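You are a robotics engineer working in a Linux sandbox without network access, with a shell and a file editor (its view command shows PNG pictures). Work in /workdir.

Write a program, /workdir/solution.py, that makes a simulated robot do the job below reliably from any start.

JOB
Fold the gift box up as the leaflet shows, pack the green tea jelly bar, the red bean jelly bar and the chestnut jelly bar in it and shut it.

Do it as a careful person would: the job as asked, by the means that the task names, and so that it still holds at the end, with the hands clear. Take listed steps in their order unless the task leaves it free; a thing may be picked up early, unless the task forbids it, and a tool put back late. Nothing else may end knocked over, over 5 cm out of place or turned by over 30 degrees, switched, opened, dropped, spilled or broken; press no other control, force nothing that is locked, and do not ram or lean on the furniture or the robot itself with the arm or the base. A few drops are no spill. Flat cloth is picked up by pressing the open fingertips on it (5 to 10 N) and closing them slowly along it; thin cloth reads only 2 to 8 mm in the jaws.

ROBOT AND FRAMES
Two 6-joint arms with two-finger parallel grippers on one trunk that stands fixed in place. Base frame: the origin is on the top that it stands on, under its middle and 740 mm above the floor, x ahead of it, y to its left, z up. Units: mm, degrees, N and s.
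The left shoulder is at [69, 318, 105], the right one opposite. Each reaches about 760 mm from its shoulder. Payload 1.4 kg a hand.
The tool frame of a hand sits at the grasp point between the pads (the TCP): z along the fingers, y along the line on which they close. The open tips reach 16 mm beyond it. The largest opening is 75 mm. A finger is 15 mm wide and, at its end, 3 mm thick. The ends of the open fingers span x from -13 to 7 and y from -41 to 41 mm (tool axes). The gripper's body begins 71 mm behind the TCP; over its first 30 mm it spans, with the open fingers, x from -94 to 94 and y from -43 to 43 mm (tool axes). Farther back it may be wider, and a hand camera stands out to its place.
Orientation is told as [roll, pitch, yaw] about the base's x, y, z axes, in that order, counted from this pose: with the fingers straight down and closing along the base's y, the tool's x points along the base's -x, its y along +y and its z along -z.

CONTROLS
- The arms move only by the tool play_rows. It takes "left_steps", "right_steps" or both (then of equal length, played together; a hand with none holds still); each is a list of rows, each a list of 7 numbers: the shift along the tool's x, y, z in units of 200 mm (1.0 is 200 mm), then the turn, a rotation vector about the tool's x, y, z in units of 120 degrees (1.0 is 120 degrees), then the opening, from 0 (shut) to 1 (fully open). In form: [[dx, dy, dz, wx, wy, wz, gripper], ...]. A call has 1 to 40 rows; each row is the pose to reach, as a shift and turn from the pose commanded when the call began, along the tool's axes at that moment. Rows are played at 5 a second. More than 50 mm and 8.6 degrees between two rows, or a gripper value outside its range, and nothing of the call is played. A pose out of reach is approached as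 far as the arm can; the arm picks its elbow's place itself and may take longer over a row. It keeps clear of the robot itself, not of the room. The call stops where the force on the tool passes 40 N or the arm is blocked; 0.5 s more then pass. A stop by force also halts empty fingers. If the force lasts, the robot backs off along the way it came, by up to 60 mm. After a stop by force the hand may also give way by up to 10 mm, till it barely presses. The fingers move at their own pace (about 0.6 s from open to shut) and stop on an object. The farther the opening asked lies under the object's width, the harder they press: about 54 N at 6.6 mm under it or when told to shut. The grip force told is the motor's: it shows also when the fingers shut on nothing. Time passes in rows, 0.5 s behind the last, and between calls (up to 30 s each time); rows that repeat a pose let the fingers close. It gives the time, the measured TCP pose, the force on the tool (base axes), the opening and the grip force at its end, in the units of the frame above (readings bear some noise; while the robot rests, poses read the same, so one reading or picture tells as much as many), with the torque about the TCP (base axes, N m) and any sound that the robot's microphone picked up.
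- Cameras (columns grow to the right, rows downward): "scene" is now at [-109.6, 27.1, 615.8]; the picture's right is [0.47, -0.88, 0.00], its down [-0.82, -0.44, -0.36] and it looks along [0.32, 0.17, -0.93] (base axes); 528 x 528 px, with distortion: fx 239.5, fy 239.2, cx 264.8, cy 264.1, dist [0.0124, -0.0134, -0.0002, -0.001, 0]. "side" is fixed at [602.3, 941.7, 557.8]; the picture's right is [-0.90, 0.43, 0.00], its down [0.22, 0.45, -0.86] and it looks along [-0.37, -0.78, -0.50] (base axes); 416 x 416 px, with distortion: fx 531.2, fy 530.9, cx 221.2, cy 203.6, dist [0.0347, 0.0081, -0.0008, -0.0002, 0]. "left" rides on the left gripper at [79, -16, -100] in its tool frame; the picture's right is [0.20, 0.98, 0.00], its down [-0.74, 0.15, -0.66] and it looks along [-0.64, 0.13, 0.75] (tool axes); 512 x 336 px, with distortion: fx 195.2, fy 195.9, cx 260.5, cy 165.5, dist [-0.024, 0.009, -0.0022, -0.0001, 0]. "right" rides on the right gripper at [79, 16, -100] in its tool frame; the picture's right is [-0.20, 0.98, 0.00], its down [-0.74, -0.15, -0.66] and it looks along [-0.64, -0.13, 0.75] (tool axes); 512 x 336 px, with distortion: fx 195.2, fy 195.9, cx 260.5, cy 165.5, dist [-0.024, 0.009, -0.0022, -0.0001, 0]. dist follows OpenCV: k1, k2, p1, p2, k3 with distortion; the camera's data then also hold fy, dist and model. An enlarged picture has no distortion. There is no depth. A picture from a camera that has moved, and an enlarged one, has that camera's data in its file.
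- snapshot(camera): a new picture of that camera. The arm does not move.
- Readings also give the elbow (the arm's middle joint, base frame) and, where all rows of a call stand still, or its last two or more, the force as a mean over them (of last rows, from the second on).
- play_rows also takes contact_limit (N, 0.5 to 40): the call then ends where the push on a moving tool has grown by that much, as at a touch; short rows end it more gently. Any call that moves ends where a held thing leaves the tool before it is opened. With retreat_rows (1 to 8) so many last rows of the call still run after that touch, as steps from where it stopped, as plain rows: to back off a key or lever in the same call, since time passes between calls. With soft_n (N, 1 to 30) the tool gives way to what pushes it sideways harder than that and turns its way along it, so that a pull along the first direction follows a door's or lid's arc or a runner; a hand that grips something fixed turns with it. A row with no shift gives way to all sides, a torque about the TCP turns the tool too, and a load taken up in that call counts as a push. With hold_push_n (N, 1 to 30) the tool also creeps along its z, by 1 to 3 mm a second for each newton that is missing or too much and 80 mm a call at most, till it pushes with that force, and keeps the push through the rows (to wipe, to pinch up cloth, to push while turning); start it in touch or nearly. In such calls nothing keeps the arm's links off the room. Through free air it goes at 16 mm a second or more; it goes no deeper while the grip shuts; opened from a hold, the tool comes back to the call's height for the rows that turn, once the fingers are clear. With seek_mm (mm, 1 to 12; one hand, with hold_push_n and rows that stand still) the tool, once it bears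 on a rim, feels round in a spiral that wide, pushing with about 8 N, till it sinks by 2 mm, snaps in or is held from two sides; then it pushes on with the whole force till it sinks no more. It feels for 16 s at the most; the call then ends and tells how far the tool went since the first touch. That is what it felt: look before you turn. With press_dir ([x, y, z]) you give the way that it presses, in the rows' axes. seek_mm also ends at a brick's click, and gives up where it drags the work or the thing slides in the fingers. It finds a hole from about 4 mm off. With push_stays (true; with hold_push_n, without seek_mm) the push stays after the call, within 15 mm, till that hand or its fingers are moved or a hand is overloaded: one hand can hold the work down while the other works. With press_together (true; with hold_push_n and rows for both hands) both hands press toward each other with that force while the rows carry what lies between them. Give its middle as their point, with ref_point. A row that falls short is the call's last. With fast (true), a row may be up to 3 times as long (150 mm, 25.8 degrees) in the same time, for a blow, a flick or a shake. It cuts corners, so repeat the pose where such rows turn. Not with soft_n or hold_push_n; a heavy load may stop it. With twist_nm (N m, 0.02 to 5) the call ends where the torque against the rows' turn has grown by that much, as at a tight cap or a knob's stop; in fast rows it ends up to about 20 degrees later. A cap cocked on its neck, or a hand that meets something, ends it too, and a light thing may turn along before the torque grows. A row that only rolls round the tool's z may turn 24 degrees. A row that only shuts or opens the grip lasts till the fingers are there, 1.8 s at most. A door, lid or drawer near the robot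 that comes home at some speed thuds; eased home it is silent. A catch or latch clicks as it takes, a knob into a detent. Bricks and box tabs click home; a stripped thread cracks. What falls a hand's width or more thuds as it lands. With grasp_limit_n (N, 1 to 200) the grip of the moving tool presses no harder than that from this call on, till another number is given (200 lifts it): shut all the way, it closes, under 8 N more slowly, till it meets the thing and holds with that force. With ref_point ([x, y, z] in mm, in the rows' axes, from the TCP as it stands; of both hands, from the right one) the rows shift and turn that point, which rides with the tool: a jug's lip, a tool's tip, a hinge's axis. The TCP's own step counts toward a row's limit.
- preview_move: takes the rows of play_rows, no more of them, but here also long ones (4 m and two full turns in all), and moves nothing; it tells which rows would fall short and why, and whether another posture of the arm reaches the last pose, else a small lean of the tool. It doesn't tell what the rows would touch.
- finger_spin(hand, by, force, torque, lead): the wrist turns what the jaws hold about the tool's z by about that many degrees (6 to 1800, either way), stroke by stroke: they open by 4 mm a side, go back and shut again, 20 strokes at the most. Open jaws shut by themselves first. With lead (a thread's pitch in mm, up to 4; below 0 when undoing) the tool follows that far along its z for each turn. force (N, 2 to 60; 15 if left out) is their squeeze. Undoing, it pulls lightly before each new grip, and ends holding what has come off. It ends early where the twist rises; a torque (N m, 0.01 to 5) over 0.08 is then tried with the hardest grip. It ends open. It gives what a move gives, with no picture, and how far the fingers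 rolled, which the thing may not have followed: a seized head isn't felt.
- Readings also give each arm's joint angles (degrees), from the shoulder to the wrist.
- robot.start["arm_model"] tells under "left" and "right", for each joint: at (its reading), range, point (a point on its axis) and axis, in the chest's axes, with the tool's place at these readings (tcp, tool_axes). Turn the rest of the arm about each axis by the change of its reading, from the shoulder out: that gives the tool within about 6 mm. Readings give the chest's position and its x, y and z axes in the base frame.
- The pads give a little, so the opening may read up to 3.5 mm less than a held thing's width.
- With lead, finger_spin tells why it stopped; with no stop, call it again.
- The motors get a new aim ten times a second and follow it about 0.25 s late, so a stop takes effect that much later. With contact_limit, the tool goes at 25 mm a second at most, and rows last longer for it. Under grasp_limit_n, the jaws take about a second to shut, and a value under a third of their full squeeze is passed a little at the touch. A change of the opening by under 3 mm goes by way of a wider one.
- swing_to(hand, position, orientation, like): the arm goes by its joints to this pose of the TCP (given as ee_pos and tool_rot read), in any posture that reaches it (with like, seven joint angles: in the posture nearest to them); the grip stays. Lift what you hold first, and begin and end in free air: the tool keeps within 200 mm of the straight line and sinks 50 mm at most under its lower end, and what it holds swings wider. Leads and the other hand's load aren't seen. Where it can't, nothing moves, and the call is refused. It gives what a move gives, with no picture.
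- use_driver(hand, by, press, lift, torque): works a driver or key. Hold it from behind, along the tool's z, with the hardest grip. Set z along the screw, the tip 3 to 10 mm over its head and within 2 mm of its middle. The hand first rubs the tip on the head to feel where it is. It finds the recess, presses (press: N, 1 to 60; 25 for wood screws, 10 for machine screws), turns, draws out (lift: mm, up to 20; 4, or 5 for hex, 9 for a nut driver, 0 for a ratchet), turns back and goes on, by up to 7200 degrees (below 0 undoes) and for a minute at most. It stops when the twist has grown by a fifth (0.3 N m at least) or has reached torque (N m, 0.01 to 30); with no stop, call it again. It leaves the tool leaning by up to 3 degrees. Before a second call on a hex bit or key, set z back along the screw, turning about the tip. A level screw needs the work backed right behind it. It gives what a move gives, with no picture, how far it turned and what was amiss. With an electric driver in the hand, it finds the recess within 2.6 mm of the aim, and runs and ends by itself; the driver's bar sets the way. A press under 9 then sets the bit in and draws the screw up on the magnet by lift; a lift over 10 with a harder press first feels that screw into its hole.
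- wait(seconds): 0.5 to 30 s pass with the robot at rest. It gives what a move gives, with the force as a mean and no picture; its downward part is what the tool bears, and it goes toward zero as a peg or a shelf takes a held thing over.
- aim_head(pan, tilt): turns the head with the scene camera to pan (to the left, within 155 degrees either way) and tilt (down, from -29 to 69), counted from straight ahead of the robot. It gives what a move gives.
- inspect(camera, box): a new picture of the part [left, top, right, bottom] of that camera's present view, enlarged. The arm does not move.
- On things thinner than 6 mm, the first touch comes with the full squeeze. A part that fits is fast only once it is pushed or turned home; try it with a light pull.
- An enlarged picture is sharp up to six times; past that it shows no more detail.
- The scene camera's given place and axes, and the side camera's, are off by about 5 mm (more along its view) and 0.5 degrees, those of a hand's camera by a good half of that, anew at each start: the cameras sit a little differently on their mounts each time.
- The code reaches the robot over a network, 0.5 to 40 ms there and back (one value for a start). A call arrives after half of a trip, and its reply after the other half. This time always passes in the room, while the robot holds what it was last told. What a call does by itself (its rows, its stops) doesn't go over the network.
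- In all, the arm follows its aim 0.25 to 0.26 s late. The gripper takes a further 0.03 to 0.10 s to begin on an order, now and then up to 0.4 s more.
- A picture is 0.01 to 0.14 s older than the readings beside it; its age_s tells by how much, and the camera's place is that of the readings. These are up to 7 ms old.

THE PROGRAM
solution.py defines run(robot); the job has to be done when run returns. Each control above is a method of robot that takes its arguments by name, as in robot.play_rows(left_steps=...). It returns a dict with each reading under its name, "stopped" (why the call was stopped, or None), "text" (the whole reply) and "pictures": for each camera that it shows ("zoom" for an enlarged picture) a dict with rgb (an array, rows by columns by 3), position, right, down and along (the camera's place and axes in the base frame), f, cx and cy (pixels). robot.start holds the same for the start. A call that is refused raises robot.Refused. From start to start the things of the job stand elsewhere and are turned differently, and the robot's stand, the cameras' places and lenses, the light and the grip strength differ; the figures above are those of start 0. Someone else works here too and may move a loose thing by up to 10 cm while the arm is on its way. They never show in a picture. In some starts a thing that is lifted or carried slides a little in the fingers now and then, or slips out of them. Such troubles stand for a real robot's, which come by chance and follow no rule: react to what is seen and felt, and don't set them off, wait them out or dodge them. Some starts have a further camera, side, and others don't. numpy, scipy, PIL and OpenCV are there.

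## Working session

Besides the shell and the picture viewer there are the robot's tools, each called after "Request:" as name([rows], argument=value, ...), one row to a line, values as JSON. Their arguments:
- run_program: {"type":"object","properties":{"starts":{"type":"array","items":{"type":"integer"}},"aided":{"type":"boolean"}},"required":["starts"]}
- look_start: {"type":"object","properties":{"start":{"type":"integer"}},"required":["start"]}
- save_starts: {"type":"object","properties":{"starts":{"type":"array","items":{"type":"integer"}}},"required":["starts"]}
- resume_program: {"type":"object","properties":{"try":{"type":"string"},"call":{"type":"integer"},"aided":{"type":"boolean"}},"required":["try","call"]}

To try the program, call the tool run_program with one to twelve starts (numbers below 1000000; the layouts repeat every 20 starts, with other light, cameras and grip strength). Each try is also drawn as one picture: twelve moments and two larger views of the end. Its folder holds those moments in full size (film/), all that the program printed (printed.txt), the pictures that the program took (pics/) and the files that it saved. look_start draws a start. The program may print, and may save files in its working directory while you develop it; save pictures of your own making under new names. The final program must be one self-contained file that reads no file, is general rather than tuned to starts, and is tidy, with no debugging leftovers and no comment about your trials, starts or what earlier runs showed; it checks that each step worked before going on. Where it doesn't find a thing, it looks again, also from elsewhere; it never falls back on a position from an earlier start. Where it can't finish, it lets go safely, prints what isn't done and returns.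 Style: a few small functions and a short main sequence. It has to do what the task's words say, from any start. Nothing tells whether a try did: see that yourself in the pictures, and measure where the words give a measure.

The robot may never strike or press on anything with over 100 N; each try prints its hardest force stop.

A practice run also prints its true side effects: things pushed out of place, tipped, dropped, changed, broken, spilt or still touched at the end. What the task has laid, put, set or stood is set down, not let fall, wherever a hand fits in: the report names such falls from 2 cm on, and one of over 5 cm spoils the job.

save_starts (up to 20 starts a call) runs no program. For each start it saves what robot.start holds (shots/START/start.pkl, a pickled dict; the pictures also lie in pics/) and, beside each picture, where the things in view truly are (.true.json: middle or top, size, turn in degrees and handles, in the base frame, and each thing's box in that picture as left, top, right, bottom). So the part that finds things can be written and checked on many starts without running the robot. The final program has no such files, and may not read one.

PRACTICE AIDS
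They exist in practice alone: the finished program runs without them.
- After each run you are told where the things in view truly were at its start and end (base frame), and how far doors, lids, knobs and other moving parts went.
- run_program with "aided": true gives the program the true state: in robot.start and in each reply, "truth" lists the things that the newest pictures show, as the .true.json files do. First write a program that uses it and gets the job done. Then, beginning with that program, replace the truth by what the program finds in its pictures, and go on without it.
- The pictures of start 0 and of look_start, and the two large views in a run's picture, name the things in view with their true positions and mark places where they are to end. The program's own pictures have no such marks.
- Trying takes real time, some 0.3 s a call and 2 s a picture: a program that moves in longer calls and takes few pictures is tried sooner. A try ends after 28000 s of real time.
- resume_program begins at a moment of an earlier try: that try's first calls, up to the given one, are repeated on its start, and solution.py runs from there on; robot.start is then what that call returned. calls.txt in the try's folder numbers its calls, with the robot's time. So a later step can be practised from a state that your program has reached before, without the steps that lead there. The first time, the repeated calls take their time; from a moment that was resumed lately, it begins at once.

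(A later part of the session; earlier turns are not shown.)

```bash
cd /workdir; cat src/d_walls.py
```

```text
# ---------------------------------------------------------------- holding and moving the box

def press_on(bench, hand, way, push):
    """Set the closed fingers down at a waypoint on the card and press."""
    bench.go(hand, way.drawn(85), way.drawn(10))
    bench.go(hand, way, replace(way, force=vec(0, 0, -push)), step=8, rest=1)


def lift_off(bench, hand):
    way = bench.ways[hand]
    bench.go(hand, way.moved(), way.moved((0, 0, 8)), step=8)
    bench.go(hand, way.drawn(85))


def let_go(bench, hand, width=30):
    way = bench.ways[hand]
    bench.go(hand, way.opened(way.width), way.opened(width), step=15, rest=1, grasp_limit_n=200)
    bench.go(hand, way.opened(width).drawn(75))


def pinch_front(bench, hand, place, **pose):
    """Take the front wall between the fingers, from above."""
    way = bench.way(hand, -57, *place, width=40, **pose)
    bench.go(hand, way.drawn(70), way)
    bench.go(hand, way.opened(0), rest=2)
    return way.opened(0)


def slide(bench, hand, goal):
    """Take the box, which the hand has hold of, along the table to the goal."""
    start, way = bench.box, bench.ways[hand].moved()
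    angle, ways = wrap(goal.yaw - start.yaw), [way]
    for share in np.linspace(0, 1, int(abs(angle) / 7) + 2)[1:]:
        change, middle = turn([0, 0, angle * share]), start.origin + (goal.origin - start.origin) * share
        ways.append(Way(middle + change @ (way.point - start.origin), change @ way.axes))
    bench.go(hand, *ways, step=25, rest=1)
    bench.box = goal


def hold(bench, hand, goal):
    """Pinch the front wall, bring the box to the goal, and keep it pressed on the table."""
    pinch_front(bench, hand, (60, 22), lean=(0, 27))
    if np.linalg.norm(goal.origin - bench.box.origin) + abs(wrap(goal.yaw - bench.box.yaw)) > 8:
        slide(bench, hand, goal)
    bench.go(hand, replace(bench.ways[hand], force=vec(0, 0, -14)), step=10, rest=1)


def work_place(bench, gap, y=0):
    """The box with its lid toward the table's edge and its middle so far from it."""
    return Frame(bench.edge - gap, y, 0)


# ---------------------------------------------------------------- front wall and back wall

def front_way(bench, hand, angle, push=1):
    """The finger's straight side bears on the front wall's edge, later its tip on the wall's face."""
    (c, s), at = cos_sin(angle), ramp(angle, (0, 20, 45, 72, 110, 150))
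    lean = at(18, 18, 18, 18, 16, 12)
    lean_c, lean_s = cos_sin(lean)
    x, z = (51.5 * c - 14 * lean_s, 51.5 * s - 14 * lean_c) if angle < 72 else np.multiply(at(0, 0, 0, 38, 41, 43), (c, s))
    along, across = push * at(7, 5, 1, 0, 0, 0), push * at(3.5, 4, 4, 4, 4, 4.5)
    ahead = Frame(bench.box.x, bench.box.y, bench.box.yaw + 180)
    return ahead.way(hand, (56 + x + s + 7 * lean_c, 30, 1 + z - c - 7 * lean_s), (lean, 25), 180,
                     force=(-along * c - across * s, 0, across * c - along * s))


def drag_to_edge(bench, hand):
    """With a finger on the box's floor, drag the card till its front wall hangs over the table's edge."""
    for _ in range(5):
        lifted = front_way(bench, OTHER[hand], 0).point
        pull = vec(bench.edge + 30 - lifted[0], np.clip(bench.box.y, -50, 50) - bench.box.y, 0)
        ahead = Frame(bench.box.x, bench.box.y, bench.box.yaw + 180)
        way = ahead.way(hand, (-8, 42, 2), lean=(-12, 25), camera=70)
        if abs(pull[0]) < 7:
            return way
        press_on(bench, hand, way, 8)
        pulling = replace(way, force=vec(0, 0, -8) + 3.5 * unit(pull))
        bench.go(hand, pulling, replace(pulling, point=way.point + 1.12 * pull), step=12)
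        bench.go(hand, replace(bench.ways[hand], force=vec(0, 0, -6)))
        lift_off(bench, hand)
        bench.box = Frame(bench.box.x + pull[0], bench.box.y + pull[1], bench.box.yaw)
        bench.look()
    raise Trouble('the card does not follow the finger')


def fold_front_wall(bench):
    holder = LEFT if wrap(bench.box.yaw - 180) < 0 else RIGHT
    hand = OTHER[holder]
    press_on(bench, holder, drag_to_edge(bench, holder), 24)
    angles = [a for a in (0, 8, 16, 25, 35, 45, 58, 72) if a > bench.angles['front'] - 18]
    near = front_way(bench, hand, angles[0], push=0)
    out = near.moved(bench.box.along(hand, -14, 0, 0))
    bench.go(hand, replace(out.moved((0, 0, 45)), axes=front_way(bench, hand, 150).axes), out)
    bench.go(hand, near, *[front_way(bench, hand, a) for a in angles], step=8)
    bench.go(hand, *[front_way(bench, hand, a) for a in (85, 100, 115, 130, 140, 149)], step=10, rest=1)
    bench.call('wait', seconds=14)
    bench.go(hand, *[front_way(bench, hand, a, push=0) for a in (140, 120, 100, 80)],
             front_way(bench, hand, 80, push=0).moved(bench.box.along(hand, -12, 0, 10)), step=15)
    lift_off(bench, holder)


def turn_round(bench):
    """Turn the card by its front wall, in two grips, till the lid hangs over the table's edge."""
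    goal = work_place(bench, 100)
    for _ in range(5):
        yaw = wrap(bench.box.yaw)
        if abs(yaw) < 8 and np.linalg.norm(goal.origin - bench.box.origin) < 15:
            return
        camera, yaw = (90, 0) if -95 < yaw < 45 else (-90, -68)
        pinch_front(bench, LEFT, (-35, 22), camera=camera)
        slide(bench, LEFT, Frame(goal.x, goal.y, yaw))
        let_go(bench, LEFT)
        if yaw:
            bench.go(LEFT, *[bench.way(LEFT, -57, -35, 92, camera=c, width=30) for c in (-150, -210)])
        bench.look()
    raise Trouble('the card does not turn')


def lid_way(bench, hand, angle, push):
    """The finger lies behind the lid, and comes down onto the back wall as the fold deepens."""
    (c, s), at = cos_sin(angle), ramp(angle, (-9, 0, 30, 60, 90, 115, 135, 150))
    reach = at(168, 168, 168, 150, 105, 65, 43, 43)
    return bench.way(hand, 56 + reach * c + 2 * s, at(68, 68, 66, 62, 58, 50, 40, 40), reach * s - 2 * c,
                     lean=(at(0, 0, 5, 15, 28, 24, 15, 10), at(60, 60, 62, 60, 45, 30, 22, 20)), camera=180,
                     force=(-push * s, 0, push * c))


def fold_back_wall(bench, hand=RIGHT):
    holder = OTHER[hand]
    press_on(bench, holder, bench.way(holder, 0, 170, 1, lean=(-3, 27), camera=197), 24)
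    under = lid_way(bench, hand, -9, 0)
    bench.go(hand, under.moved(bench.box.along(hand, 0, 110, 110)), under.moved(bench.box.along(hand, 0, 60, 0)))
    bench.go(hand, under, *[lid_way(bench, hand, a, push) for a, push in (
        (0, 1), (15, 1.2), (30, 1.2), (45, 1.2), (60, 1.2), (75, 1.4), (90, 1.6), (103, 2), (115, 2.6), (125, 3.2), (135, 4))], step=22)
    bench.go(hand, lid_way(bench, hand, 143, 5), lid_way(bench, hand, 149, 6), step=8, rest=1)
    bench.call('wait', seconds=14)
    bench.go(hand, *[lid_way(bench, hand, a, 0) for a in (135, 115, 100, 90)],
             lid_way(bench, hand, 75, 0).moved(bench.box.along(hand, 15, 0, 0)),
             bench.way(hand, 50, 185, 90, lean=(15, 40), camera=180), step=30)
    lift_off(bench, holder)


# ---------------------------------------------------------------- ears and side walls

def ear_way(bench, hand, end, angle, push=1.3):
    """The fingertip low on the far end of an ear; end is 1 for the back ear and -1 for the front one."""
    (c, s), at = cos_sin(angle), ramp(angle, (-25, 40, 95))
    lean, camera = ((-6, at(48, 52, 57)), 182) if end > 0 else ((at(-11, -11, -13), at(35, 45, 54)), at(200, 185, 180))
    return bench.way(hand, end * (58 - 42 * s + 5 * c), 93 + 42 * c + 5 * s, 14, lean=lean, camera=camera,
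                     force=(-end * push * c, -push * s, 0))


def fold_ears(bench, hand):
    """Sweep each ear of this side round, then push both on into the box with the open fingers."""
    def both(y, width, z=16, push=0):
        at = ramp(y, (60, 130))
        return bench.way(hand, 0, y, z, lean=(at(-2, -10), at(22, 35)), width=width, force=(0, -push, 0))

    def off(way, *shift):
        return way.moved(bench.box.along(hand, *shift))

    hold(bench, OTHER[hand], work_place(bench, 70))
    front, back = ear_way(bench, hand, -1, -28, 0), ear_way(bench, hand, 1, -28, 0)
    bench.go(hand, off(front, -32, 0, 80), off(front, -32, 0, 0), front)
    bench.go(hand, *[ear_way(bench, hand, -1, a) for a in (-10, 10, 30, 50, 70, 85, 95)], step=20)
    bench.go(hand, off(bench.ways[hand], 8, 65, 15), off(back, 0, 45, 10), back)
    bench.go(hand, *[ear_way(bench, hand, 1, a) for a in (-10, 10, 30, 50, 70, 85, 98)], step=20)
    bench.go(hand, off(bench.ways[hand], 0, 70, 25), both(150, 72, z=70))
    bench.go(hand, both(142, 72), both(120, 70), both(108, 48, push=1.5), both(90, 42, push=2), step=15)
    bench.go(hand, both(74, 48, push=1.5), both(64, 60, push=1), step=10, rest=1)
    bench.call('wait', seconds=10)
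    bench.go(hand, both(64, 44), both(70, 30, z=68), step=25)
    let_go(bench, OTHER[hand])


def right_back_wall(bench, hand):
    """Push the back wall upright again by its lid."""
    bench.go(hand, bench.way(hand, 110, 175, 110, lean=(4, 58), camera=180), lid_way(bench, hand, 55, 0))
    bench.go(hand, *[lid_way(bench, hand, a, 1.2) for a in (65, 80, 90, 98)], step=20, rest=2)
    bench.go(hand, lid_way(bench, hand, 75, 0), bench.way(hand, 80, 180, 100, lean=(5, 52), camera=180))
    bench.angles['back'] = 88


def raise_way(bench, hand, angle):
    """The inner finger under the side flap."""
    (c, s), at = cos_sin(angle), ramp(angle, (1, 15, 30, 50, 75, 100))
    reach = at(96, 92, 89, 88, 88, 88)
    return bench.way(hand, at(0, 0, 0, 0, -5, -10), 96 + reach * c, 1 + reach * s,
                     lean=(at(0, 0, 0, -5, -20, -24), at(54, 54, 50, 42, 36, 34)), camera=180,
                     force=(0, -1.3 * max(s, 0.4), 1.3 * c), pad=-1)


def roll_way(bench, hand, angle):
    """The inner finger rolls the lining over the rim while the outer one backs the side wall."""
    (c, s), at = cos_sin(angle), ramp(angle, (20, 45, 90, 120, 150, 180))
    reach = at(35, 36, 38, 40, 41, 41)
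    return bench.way(hand, -10, 93 - reach * s + at(5, 4, 1, -1, -2, -3), 52 + reach * c + at(1, 2, 3, 1, 0, 0),
                     lean=(-24, at(35, 32, 22, 12, 5, 2)), camera=180, width=at(30, 52, 54, 44, 28, 7),
                     force=(0, at(-2.8, -2.2, 0, 0, 0, 0), at(-1, -2.2, -3, -1.5, 0, 0)), pad=-1)


def raise_side_flap(bench, hand):
    """The holding hand tips the box so that a finger gets under the flap and can raise it."""
    holder = OTHER[hand]
    held, pivot = bench.ways[holder], bench.box.at(holder, 0, 95.5, 0)
    tip = turn(bench.box.axes[:, 0] * -SIDE[holder] * 9)

    def under(y, z):
        return bench.way(hand, 0, y, z, lean=(0, 54), camera=180, pad=-1)

    bench.move({hand: [under(235, 60), under(228, 7)],
                holder: [held.moved(), Way(pivot + tip @ (held.point - pivot), tip @ held.axes)]}, rest=1)
    bench.go(hand, under(188, 7), step=20)
    bench.move({hand: [under(186, 12), raise_way(bench, hand, 15)], holder: [held.moved(), held]}, step=10, rest=1)
    bench.go(hand, *[raise_way(bench, hand, a) for a in (30, 45, 60, 75, 88, 100)], step=15, rest=1)
    bench.go(hand, *[roll_way(bench, hand, a) for a in (35, 50, 70, 90)], step=12)


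def raise_rolled_flap(bench, hand):
    """Bring the open fingers over a flap that has sprung back, and push it upright with the outer one."""
    way = roll_way(bench, hand, 90)
    bench.go(hand, *[way.moved(bench.box.along(hand, 0, 42, z)) for z in (50, 20)])
    bench.go(hand, way.moved(bench.box.along(hand, 0, 38, 6)), way.moved(bench.box.along(hand, 0, 15, 8)), way, step=12)


def lock_lining(bench, hand):
    """Pinch the lining to the wall, then let the eased fingers slide down on it till its tabs click into the floor."""
    def grip(z, width=0, push=0):
        return bench.way(hand, -10, 93, z, lean=(-24, 1), camera=180, width=width, force=(0, 0, -push))

    clicks = bench.clicks
    for squeeze in (4, 6, 9):
        bench.go(hand, grip(17), step=8, rest=3, grasp_limit_n=200)
        bench.go(hand, grip(17), rest=3, grasp_limit_n=squeeze)
        bench.go(hand, grip(14, push=6 + squeeze), grip(10, push=10 + squeeze), step=8, rest=2)
        bench.go(hand, grip(12, 9), grip(17, 9), step=8, rest=1, grasp_limit_n=200)
        if bench.clicks >= clicks + 2:
            return
    raise Trouble('the tabs do not click')


def fold_side_wall(bench, hand):
    hold(bench, OTHER[hand], work_place(bench, 70))
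    if bench.angles['back'] < 84:
        right_back_wall(bench, hand)
    (raise_side_flap if bench.angles[f'{hand} side'] < 25 else raise_rolled_flap)(bench, hand)
    bench.go(hand, *[roll_way(bench, hand, a) for a in (105, 120, 135, 150, 165)], step=12, rest=1)
    bench.go(hand, roll_way(bench, hand, 180), step=8)
    lock_lining(bench, hand)
    let_go(bench, hand)
    let_go(bench, OTHER[hand])
```

```bash
cd /workdir; cat src/e_bars.py src/f_lid.py src/g_run.py dev.py
```

```text
# ---------------------------------------------------------------- the jelly bars

BARS = {'green tea': -45, 'red bean': 0, 'chestnut': 45}


def wrapper_colour(view, name):
    """Above zero where a hand's picture has the colour of that bar; the grey gripper gives the white balance."""
    rgb = cv2.GaussianBlur(view.rgb.astype(np.float32), (0, 0), 1)
    height, width, _ = rgb.shape
    grey = rgb[-height // 8:-height // 30, width // 3:-width // 3].mean(axis=(0, 1))
    red, green, blue = cv2.split(np.log(rgb * (grey.mean() / grey) + 14))
    return {'green tea': np.minimum(green - red, green - blue) - 0.06 - (rgb[..., 0] > 230),
            'red bean': np.minimum(red - green, blue - green - 0.1 * (red - blue)) - 0.14,
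            'chestnut': np.minimum(green - blue - np.abs(red - green) - 0.22, red - green + 0.02)}[name]


def find_bar(view, name, near, reach):
    """The bar's place within reach of a point, or None where no patch of its colour has its shape."""
    xs, ys = np.meshgrid(*[np.arange(-reach - 50, reach + 50) + middle for middle in near[:2]])
    pixels = view.pixels(np.dstack([xs, ys, 0 * xs + 13]))
    inside = np.uint8(view.inside(pixels))
    mask = cv2.morphologyEx((sample(wrapper_colour(view, name), pixels) > 0) * inside, cv2.MORPH_OPEN, np.ones((3, 3)))
    count, patches = cv2.connectedComponents(cv2.morphologyEx(mask, cv2.MORPH_CLOSE, np.ones((9, 9))))
    for patch in (patches == index for index in range(1, count)):
        outline = cv2.convexHull(np.float32([xs[patch], ys[patch]]).T.copy())
        (x, y), (length, width), yaw = cv2.minAreaRect(outline)
        bar = Frame(x, y, yaw + 90 * (width > length))
        slant = np.abs((view.eye - bar.origin) @ bar.axes)
        size = vec(max(length, width), min(length, width)) - 18 * slant[:2] / slant[2]
        whole = cv2.erode(inside, np.ones((5, 5)))[patch].all() and cv2.contourArea(outline) > 0.8 * length * width
        if whole and 72 < size[0] < 92 and 12 < size[1] < 38:
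            return bar
    return None


def swing(bench, hand, goal):
    """Waypoints along which the joints turn evenly to the goal, while the height changes evenly too."""
    arm, start, ways = bench.arms[hand], bench.joints(hand), []
    heights = np.linspace(bench.ways[hand].point[2], goal.point[2], 7)
    for joints, height in list(zip(np.linspace(start, arm.posture(goal), 7), heights))[1:]:
        tcp, axes, _ = arm.forward(joints)
        ways.append(Way(vec(*(tcp + axes @ FINGERTIP)[:2], height), axes, goal.width))
    return ways


def clear_of_lid(bench, ways):
    corners = vec((0, 0, 0), (-94, 43, -90), (-94, -43, -90), (104, 35, -116), (104, -35, -116))
    x, y, _ = ((np.vstack([way.point + corners @ way.axes.T for way in ways]) - bench.box.origin) @ bench.box.axes).T
    return ((x < 45) | (np.abs(y) > 145)).all()


def sight_bar(bench, name, near, reach):
    return find_bar(hand_view(bench.arms[LEFT], *bench.hand_picture(LEFT)), name, near, reach)


def search_bar(bench, name, places):
    """Look for the bar about each of the places, from one side after another."""
    for near, camera, ahead in product(places, (180, 90, -90, -20), (0, 65, -65)):
        way = Frame(*near[:2], camera).way(LEFT, (-ahead, 0, 115), camera=0, width=56)
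        if bench.arms[LEFT].room(way) > 0 and clear_of_lid(bench, ways := swing(bench, LEFT, way)):
            bench.go(LEFT, *ways, rest=2)
            if bar := sight_bar(bench, name, near, 200):
                return bar
    raise Trouble(f'the {name} bar is not to be seen')


def bar_grip(bench, bar):
    """The grip on a bar that leaves the arm most room, its wrist leaning to the camera's side if it can."""
    def worth(choice):
        way, lean, shift = choice
        ways = way, way.moved((0, 0, 70))
        return min(*map(bench.arms[LEFT].room, ways), 12) + lean / 6 - shift / 3 + 50 * clear_of_lid(bench, ways)

    return max(((Frame(bar.x, bar.y, bar.yaw + flip).way(LEFT, (shift, 0, 9), (-lean, 0), 180, 56), lean, shift)
                for flip in (0, 180) for lean in (24, 16, 8, 0, -8) for shift in (0, 12)), key=worth)[::2]


def pick_bar(bench, name, bar):
    """Look at the bar once more from just above it and take it gently; returns how far from its middle it is held."""
    for _ in range(3):
        bench.go(LEFT, *swing(bench, LEFT, bar_grip(bench, bar)[0].moved((0, 0, 70))), rest=2)
        former, bar = bar, sight_bar(bench, name, bar.origin, 130) or bar
        if np.linalg.norm(bar.origin - former.origin) < 15:
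            break
    way, shift = bar_grip(bench, bar)
    bench.go(LEFT, way.moved((0, 0, 30)), way, step=15, rest=1)
    bench.go(LEFT, way.opened(0), step=75, rest=7, grasp_limit_n=5)
    if not 13 < bench.width(LEFT) < 35:
        raise Trouble('it is not in the fingers')
    bench.carrying = True
    bench.go(LEFT, way.opened(0).moved((0, 0, 45)), step=20)
    return shift


def lay_bar(bench, y, shift):
    """Carry the bar round the lid and lay it in the box, with the wrist leaning away from the lid."""
    way = bench.way(LEFT, 2 + shift, y, 6, lean=(-27, 0), camera=180)
    wide = Frame(0, 0, 0).way(LEFT, (275, 280, 54), lean=(-8, 0), camera=180)
    beside = bench.way(LEFT, -10, 175, 54, lean=(-20, 0), camera=180)
    over = way.moved(bench.box.along(LEFT, -18, 0, 78))
    if bench.box.origin[1] + 150 < bench.ways[LEFT].point[1]:
        bench.go(LEFT, *swing(bench, LEFT, wide), beside, step=30)
    bench.go(LEFT, bench.ways[LEFT].moved((0, 0, 32)), over, step=30)
    bench.go(LEFT, way.moved(bench.box.along(LEFT, -4, 0, 35)), way, step=10, rest=2)
    if not 13 < bench.width(LEFT) < 35:
        raise Trouble('it has slipped out')
    bench.carrying = False
    bench.go(LEFT, way.opened(38), step=75, rest=3, grasp_limit_n=200)
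    bench.go(LEFT, way.opened(38).drawn(30), over.opened(38))


def is_packed(bench, bar):
    corners = vec(*[bar.at(LEFT, x, y, 0) for x in (-41, 41) for y in (-15, 15)])
    return (np.abs((corners - bench.box.origin) @ bench.box.axes) < (60, 93, 1)).all()


def pack(bench, name):
    """Bring the bar to its place in the box and see that it lies there."""
    places = [bench.tray.origin]
    for _ in range(6):
        bar = search_bar(bench, name, places)
        if is_packed(bench, bar):
            return
        try:
            lay_bar(bench, BARS[name], pick_bar(bench, name, bar))
        except Trouble as trouble:
            print(f'The {name} bar: {trouble}.')
            bench.carrying = False
            let_go(bench, LEFT, 44)
        places = [bench.ways[LEFT].point, bar.origin, bench.tray.origin]
    raise Trouble(f'the {name} bar is not in the box')


# ---------------------------------------------------------------- the lid

def on_lid(tilt, along, ahead):
    """X and z of a point so far along the lid and ahead of it, the lid tilted forward from upright."""
    c, s = cos_sin(tilt)
    return 57 - along * s - ahead * c, 52.5 + along * c - ahead * s


def lid_tilt(bench):
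    return bench.angles['back'] + bench.angles['lid'] - 90


def wing_way(bench, hand, angle):
    """One finger sweeps the wing round; the jaws open so that the other gets behind the lid, then pinch."""
    (c, s), at = cos_sin(angle), ramp(angle, (-20, 20, 55, 85, 120, 150, 180))
    gap, push = at(8, 7, 6, 5, 4, 2, 1), at(0, 2.5, 3, 3, 3, 2, 0)
    x, z = on_lid(lid_tilt(bench) + at(0, 10, 7, 2, -4, -2, 0), 36, 27 * s - gap * c)
    return bench.way(hand, x, 88 + 27 * c + gap * s, z, lean=(at(8, 5, 0, -3, -3, -2, 0), at(55, 55, 62, 70, 70, 70, 70)),
                     camera=at(180, 170, 130, 92, 90, 90, 90), width=at(0, 0, 0, 44, 44, 28, 0),
                     force=(-push * c, -push * s, 0), pad=-1)


def fold_wing(bench, hand):
    hold(bench, OTHER[hand], work_place(bench, 76))
    behind = wing_way(bench, hand, -20)
    bench.go(hand, behind.moved(bench.box.along(hand, 0, 60, 20)), behind)
    bench.go(hand, *[wing_way(bench, hand, a) for a in (0, 20, 40, 55, 70, 85, 100, 120, 135, 150)], step=14)
    bench.go(hand, wing_way(bench, hand, 165), wing_way(bench, hand, 180), step=10, rest=5)
    back = [wing_way(bench, hand, a).moved() for a in (150, 120, 85)]
    bench.go(hand, *back, back[-1].drawn(70), step=20)
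    let_go(bench, OTHER[hand])


def lid_pose(bench, hand, tilt, along, ahead, y, pitch, lean, **more):
    x, z = on_lid(tilt, along, ahead)
    return bench.way(hand, x, y, z, lean=(0, lean), pitch=pitch, **more)


def fold_tuck(bench, hand):
    """Grip the tuck by its edge and bend it forward, leaning the lid back so that the wrist can follow."""
    def grip(tilt, angle, width=0):
        c, s = cos_sin(angle)
        return lid_pose(bench, hand, tilt, 109.5 + 28 * c, 28 * s, 15, tilt + angle, 38, width=width)

    hold(bench, OTHER[hand], work_place(bench, 82, -40))
    way = grip(lid_tilt(bench), 4, 56)
    bench.go(hand, way.drawn(70).moved(bench.box.along(hand, 0, 70, -25)), way.drawn(40), way)
    bench.go(hand, way.opened(0), rest=2)
    bench.go(hand, *[grip(*a) for a in ((-8, 30), (-18, 60), (-30, 90), (-42, 118), (-52, 137))], step=15, rest=10)
    bench.go(hand, *[grip(*a) for a in ((-40, 112), (-30, 90), (-21, 73))], step=20)
    bench.go(hand, grip(-21, 73, 34), rest=1)
    bench.go(hand, grip(-21, 73, 34).drawn(50))
    let_go(bench, OTHER[hand])


def nest_way(bench, hand, tilt, angle, above=0, gap=0, push=3.5):
    """The near finger on the tuck, bent by the angle, and the far finger on the lid."""
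    (c, s), pitch = cos_sin(angle), np.interp(tilt, (-25, 15, 75), (-8, -10, 36))
    along, ahead, (rise_c, rise_s) = 110.5 + 30 * c + 1.5 * s, 30 * s - 1.5 * c, cos_sin(pitch - tilt)
    x, z = -push * vec(*cos_sin(tilt + angle)) - 1.3 * (tilt > 10) * vec(*cos_sin(tilt))
    return lid_pose(bench, hand, tilt, along + (5 + above) * rise_c, ahead + (5 + above) * rise_s, 5, pitch, 45,
                    width=(ahead + 1.5) / rise_c + gap, pad=-1, force=(x, 0, z))


def shut_lid(bench, hand):
    """Lower the lid with its tuck held bent, while the other hand backs the box, and press it home."""
    holder, tilt = OTHER[hand], lid_tilt(bench)

    def backing(x, y, z, push=0):
        return bench.way(holder, x, y, z, lean=(6, 56), camera=182, force=(0, 0, -push))

    def far(tilt, width, pitch, push):
        return lid_pose(bench, hand, tilt, 76, -5, 5, pitch, 40, width=width, pad=1, force=(0, 0, -push))

    hold(bench, holder, work_place(bench, 82, -40))
    above = nest_way(bench, hand, tilt, 73, 22, 25, 0)
    bench.go(hand, above.moved(bench.box.along(hand, -30, 30, 15)), above)
    bench.go(hand, *[nest_way(bench, hand, *a) for a in (
        (tilt, 73, 0, 22, 0.5), (tilt + 10, 84, 0, 18, 2), (tilt + 20, 98, 0, 12), (5, 110, 0, 6))], step=12)
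    let_go(bench, holder)
    bench.move({hand: [nest_way(bench, hand, 12, 112)], holder: [
        bench.way(holder, 0, 190, 90, lean=(0, 35), camera=150), backing(85, 155, 50), backing(82, 30, 16), backing(68, 25, 12)]})
    bench.go(holder, backing(67, 25, 4), backing(67, 25, 2, 10), step=10, rest=1)
    bench.go(hand, *[nest_way(bench, hand, a, 114) for a in (28, 40, 50, 58, 66, 75)], step=12)
    way = bench.ways[hand]
    bench.ways[hand] = replace(way, point=way.point + SIDE[hand] * way.width * way.axes[:, 1], pad=SIDE[hand])
    bench.go(hand, far(76, 42, 15, 1.5), far(79, 62, 6, 2), far(85, 70, 4, 2), far(91, 70, 4, 4), step=10, rest=2)
    bench.call('wait', seconds=6)
    bench.move({hand: [bench.ways[hand].drawn(60)],
                holder: [backing(67, 25, 6), backing(82, 30, 16), backing(85, 155, 50)]}, step=20)


# ---------------------------------------------------------------- the job

def prepare(bench):
    find_card(bench)
    find_tray(bench)
    for hand in HANDS:
        calibrate(bench, hand)


def free_hands(bench):
    for hand in HANDS:
        let_go(bench, hand, max(30, bench.width(hand)))


def see_to(bench, step, arguments, expected):
    """Do a step, then look whether its creases have come to the expected angles; if not, do it again."""
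    for _ in range(3):
        try:
            step(bench, *arguments)
            trouble = None
        except Trouble as error:
            trouble = error
            free_hands(bench)
        bench.aside(*HANDS)
        bench.look(expected)
        wrong = [name for name, angle in expected.items() if abs(bench.angles[name] - angle) > 17]
        if not trouble and not wrong:
            return
        print(f'{step.__name__}:', trouble or f'not right: {wrong}')
    raise Trouble('it has failed three times')


def side_creases(hand, *names):
    return {f'{hand} {name}': 90 for name in names}


STEPS = [
    (prepare, (), {}),
    (fold_front_wall, (), {'front': 88}),
    (turn_round, (), {}),
    (fold_back_wall, (), {'back': 86}),
    *[(fold_ears, (hand,), side_creases(hand, 'front ear', 'back ear')) for hand in (LEFT, RIGHT)],
    *[(fold_side_wall, (hand,), side_creases(hand, 'side', 'rim', 'lining')) for hand in (RIGHT, LEFT)],
    *[(pack, (name,), {}) for name in BARS],
    *[(fold_wing, (hand,), side_creases(hand, 'wing')) for hand in (RIGHT, LEFT)],
    (fold_tuck, (LEFT,), {'tuck': 73, 'lid': -20}),
    (shut_lid, (LEFT,), {'lid': 92}),
]


def run(robot):
    bench = Bench(robot)
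    for step in STEPS:
        see_to(bench, *step)
"""dev wrapper: logs truth against vision, saves states and looks; resumes by clock"""
import sys,glob,pickle,os,time,traceback,shutil
import numpy as np
import sol
from sol import *
np.set_printoptions(precision=1,suppress=True,linewidth=200)
def name(n):
    n=n.replace('gift box ','')
    for a,b in (('outer wall','side'),('wall top','rim'),('inner wall','lining'),('lid wing','wing'),('tuck flap','tuck'),(' wall','')): n=n.replace(a,b)
    return n
def sh(n): return n.replace('left ','L').replace('right ','R').replace('front ear','fe').replace('back ear','be').replace('lining','lin')
class Dev(Bench):
    n=0; gauge=None; cheat=False; known=None; step=''; verbose=(); cams={}
    def call(s,control,**kw):
        r=super().call(control,**kw); s.n+=1
        if r['stopped']: s.stops=getattr(s,'stops',0)+1; print(f'  !#{s.n}',r['stopped'][:90])
        for l in r['text'].splitlines():
            if 'heard' in l or 'out of reach' in l: print(f' !#{s.n}',l[:230],end='')
        if s.known is None: s.known={}
        s.fresh={name(t['name']):t for t in r.get('truth',[])} or getattr(s,'fresh',{}); s.known.update(s.fresh)
        return r
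    def tbox(s):
        t=s.known.get('gift box')
        if not t: return None
        f=Frame(*t['centre'][:2],s.box.yaw+(t['yaw']+90-s.box.yaw+90)%180-90)
        if s.gauge is None: s.gauge=(s.box.x-f.x,s.box.y-f.y,0); print(' gauge',np.array(s.gauge[:2]),'edge',s.edge,end='')
        return Frame(f.x+s.gauge[0],f.y+s.gauge[1],f.yaw)
    def tang(s): return {n:t['now'] for n,t in s.known.items() if 'now' in t}
    def zoom(s,*a):
        s.last=super().zoom(*a); return s.last
    def go(s,hand,*ways,**o):
        super().go(hand,*ways,**o); f=sys._getframe(1).f_code.co_name
        if f in s.verbose: s.rep(f'{f[:14]}:{sys._getframe(1).f_lineno}',hand)
    def peek(s,half=130,at=(0,0,30),cam='side',hand=LEFT):
        c=s.cams.get(cam)
        if c is None: c=s.call('snapshot',camera=cam)['pictures'][cam]
        s.cams={**s.cams,cam:c}; v=View(c); P=s.box.at(hand,*at); k=half*c['f']/((P-v.eye)@v.axes[:,2]); u=np.clip(v.pixels(P),k,vec(*v.rgb.shape[1::-1])-k)
        s.call('inspect',camera=cam,box=[int(x) for x in (*u-k,*u+k)])
    def look(s,expected=()):
        prior=s.box,dict(s.angles); err=None
        try: super().look(expected)
        except Trouble as e: err=e
        t=s.tbox(); A=s.tang()
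        pickle.dump(dict(picture=s.last.picture,levelling=s.levelling,prior=prior,expected=expected,box=t,angles=A,fresh=list(s.fresh),step=s.step,tilt=s.known.get('gift box',{}).get('tilt')),open(f'look{s.n:03d}.pkl','wb'))
        ns=[n for n in PANELS if n in (expected or ()) or (n in('front','back','lid') and s.angles['back']>20)]
        print(f' #{s.n} look{"FAILED" if err else ""} ({s.box.x:.0f},{s.box.y:.0f},{s.box.yaw:.0f})',f'err({s.box.x-t.x:.0f},{s.box.y-t.y:.0f},{s.box.yaw-t.yaw:.0f})'.replace('-0','0') if t else '',*[f"{sh(n)}={s.angles.get(n,0):.0f}"+(f"/{A[n]:.0f}" if n in s.fresh else '') for n in ns])
        if err and not s.cheat: raise err
        if s.cheat and t: s.box=t; s.angles.update({n:a for n,a in A.items() if n in s.fresh})
    def rep(s,tag,*hands):
        t=s.tbox() if s.gauge else None; f=t or s.box; T=s.known.get('gift box',{})
        def tip(h):
            w=s.where(h); p=w.point+w.axes[:,1]*s.ways[h].pad*s.width(h)/2
            return f"{h[0]}{(f.axes.T@(p-f.origin)*(1,SIDE[h],1)).round()} F{(f.axes.T@s.reading[h+'_force']*(1,SIDE[h],1)).round()}"+(f' w{s.width(h):.0f}' if s.width(h)>1 else '')
        print(f" #{s.n} {tag}",*map(tip,hands),f"box({t.x:.0f},{t.y:.0f},{t.yaw:.0f}|{T['tilt']})" if t else '',*[f"{sh(n)}={t['now']:.0f}" for n,t in sorted(s.fresh.items()) if abs(t.get('now',0))>2.5 and not('ear' in n and 86<t['now']<92)])
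    def save(s,index):
        state={k:v for k,v in s.__dict__.items() if k not in('robot','last')}
        pickle.dump((index,state),open(f"st_{s.reading['clock']:.1f}.pkl",'wb'))
_fe=sol.fit_errors
def fe(arm,card,sights):
    n=_fe(arm,card,sights); print(' cal',arm.offsets[3:],n,end=''); pickle.dump((arm,card,sights),open(f'cal{int(arm.joint_points[0,1]>0)}.pkl','wb')); return n
sol.fit_errors=fe
_fb=sol.find_bar; B=[None]
def fb(view,name,near,reach):
    b=B[0]; T={n[:-10]:Frame(t['centre'][0]+b.gauge[0],t['centre'][1]+b.gauge[1],t['yaw']) for n,t in b.known.items() if 'jelly' in n}
    pickle.dump(dict(picture=view.picture,eye=view.eye,axes=view.axes,bars=T,name=name,near=near,reach=reach,box=b.box),open(f'bar{b.n:03d}.pkl','wb'))
    f=_fb(view,name,near,reach); t=T.get(name)
    print(f' #{b.n}',(f'({f.x:.0f},{f.y:.0f})'+(f'err({f.x-t.x:.0f},{f.y-t.y:.0f},{(f.yaw-t.yaw+90)%180-90:.0f})' if t else '')).replace('-0','0') if f else 'none',end='')
    return f
sol.find_bar=fb
def run(robot,stop=99,cheat=False,steps=None,source='*',first=None,verbose=()):
    steps=steps or sol.STEPS; index=0; shutil.copy('/workdir/sol.py','sol_used.py')
    if robot.start['clock']>0.5:
        c=robot.start['clock']; fs=[f for f in sorted(glob.glob(f'/workdir/runs/{source}/st_*.pkl')) if abs(float(f.split('st_')[-1][:-4])-c)<.15]
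        index,state=pickle.load(open(fs[-1],'rb')); b=Dev.__new__(Dev); b.__dict__.update(state); b.robot=robot; print('from',fs[-1],len(fs))
        if first is not None: index=first
    else: b=Dev(robot)
    b.cheat=cheat; B[0]=b; b.verbose=verbose
    for i in range(index,min(stop,len(steps))):
        st=steps[i]; b.step=(st if callable(st) else st[0]).__name__; b.save(i); print(f"== {i} {b.step} (call {b.n}, {b.reading['clock']:.0f} s)",end='')
        try: st(b) if callable(st) else sol.see_to(b,*st)
        except (Trouble,robot.Refused) as e:
            print('TROUBLE',e,[f'{f.name}:{f.lineno}' for f in traceback.extract_tb(e.__traceback__)[1:5]]); b.rep('at',*HANDS); return
    b.save(i+1); print(f"== end (call {b.n}, {b.reading['clock']:.0f} s) clicks {b.clicks}")
```

```bash
cd /workdir; grep -n "wing" steps.py | head -30; cat runs/067_start20/printed.txt | tail -20
```

```text
155:def wingway(g,h,a,s=38,d=29):
168:def wing(g,h):
169:    B=g.box; w=wingway(g,h,-20); out=w.but(B.R@A(0,SG[h]*60,20))
172:        g.go(**{h:[wingway(g,h,a) for a in As]},step=14); g.rep(f'wing{As[-1]}',h); look(g,'side',150)
173:    g.go(**{h:[wingway(g,h,a) for a in (165,180)]},step=10,hold=5); g.rep('pinch',h)
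174:    w=wingway(g,h,85).but(F=(0,0,0))
175:    g.go(**{h:[wingway(g,h,a).but(F=(0,0,0)) for a in (150,120)]+[w,along(w,70)]},step=20); g.rep('rest',h)
246:def wingway(g,h,a,s=36,d=27):
250:def wing(g,h):
251:    B=g.box; w=wingway(g,h,-20); out=w.but(B.R@A(0,SG[h]*60,20))
254:        g.go(**{h:[wingway(g,h,a) for a in As]},step=14); g.rep(f'wing{As[-1]}',h)
255:    g.go(**{h:[wingway(g,h,a) for a in (165,180)]},step=10,hold=5); g.rep('pinch',h)
256:    w=wingway(g,h,85).but(F=(0,0,0))
257:    g.go(**{h:[wingway(g,h,a).but(F=(0,0,0)) for a in (150,120)]+[w,along(w,70)]},step=20); g.rep('rest',h)
290:    g.zoom('scene',g.box.o+g.box.R@A(80,0,110),70); T=g.T(); t=T.get('lid') or next(T[n] for n in ('Llidwing','Rlidwing') if n in T and T[n]['now']<20); c=g.box.local(L,np.array(t['centre'])); g.rep('lid')
from /workdir/runs/066_start20/st_269.2.pkl 1
== 6 fold_side_wall (call 122, 269 s) !#142 heard: click, click #149 look (272,-3,-1) err(-1,1,-1) front=90 back=89 lid=2 Rside=90/90 Rrim=90/90 Rlin=90/90
== 7 fold_side_wall (call 149, 317 s) !#166 heard: click, click #173 look (272,-5,-1) err(-1,0,0) front=90 back=88 lid=2 Lside=90/90 Lrim=90/90 Llin=90/90
== 8 pack (call 173, 363 s) #175 (217,414)err(-2,2,0) #177 (222,412)err(3,1,-1) #187 none #189 (265,-48)err(0,0,0) #191 look (276,-7,-0) err(-1,0,0) front=90 back=88 lid=1
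== 9 pack (call 191, 399 s) #193 none #195 none #197 none #199 none #201 (217,486)err(-2,2,-1) #203 (224,484)err(4,1,-1) #213 none #215 (269,-11)err(-1,-2,2) #217 look (282,-10,-3) err(-1,0,0) front=89 back=88 lid=1
== 10 pack (call 217, 447 s) #219 (219,557)err(-1,1,-1) #221 (223,558)err(3,2,0) #231 none #233 (283,36)err(1,-1,0) #235 look (282,-10,-3) err(-1,1,0) front=90 back=88 lid=1
== 11 fold_wing (call 235, 481 s) #247 look (266,-6,-5) err(-2,0,0) front=88 back=90 lid=17 Rwing=29/1
fold_wing: not right: ['right wing']
 #259 look (268,-2,-2) err(-1,0,-1) front=89 back=92 lid=19 Rwing=35/7
fold_wing: not right: ['right wing']
 #271 look (234,-61,-26) err(-1,0,0) front=90 back=93/91 lid=19/19 Rwing=37/7
fold_wing: not right: ['right wing']
TROUBLE it has failed three times ['see_to:1138']
 #271 at l[-94. 319. 111.] F[ 1. -0.  0.] r[141. 164. 109.] F[-1.  0. -0.] box(236,-61,-26|0) back=91 lid=19 Rlin=90 Rrim=90 Rside=90 Rwing=7
```

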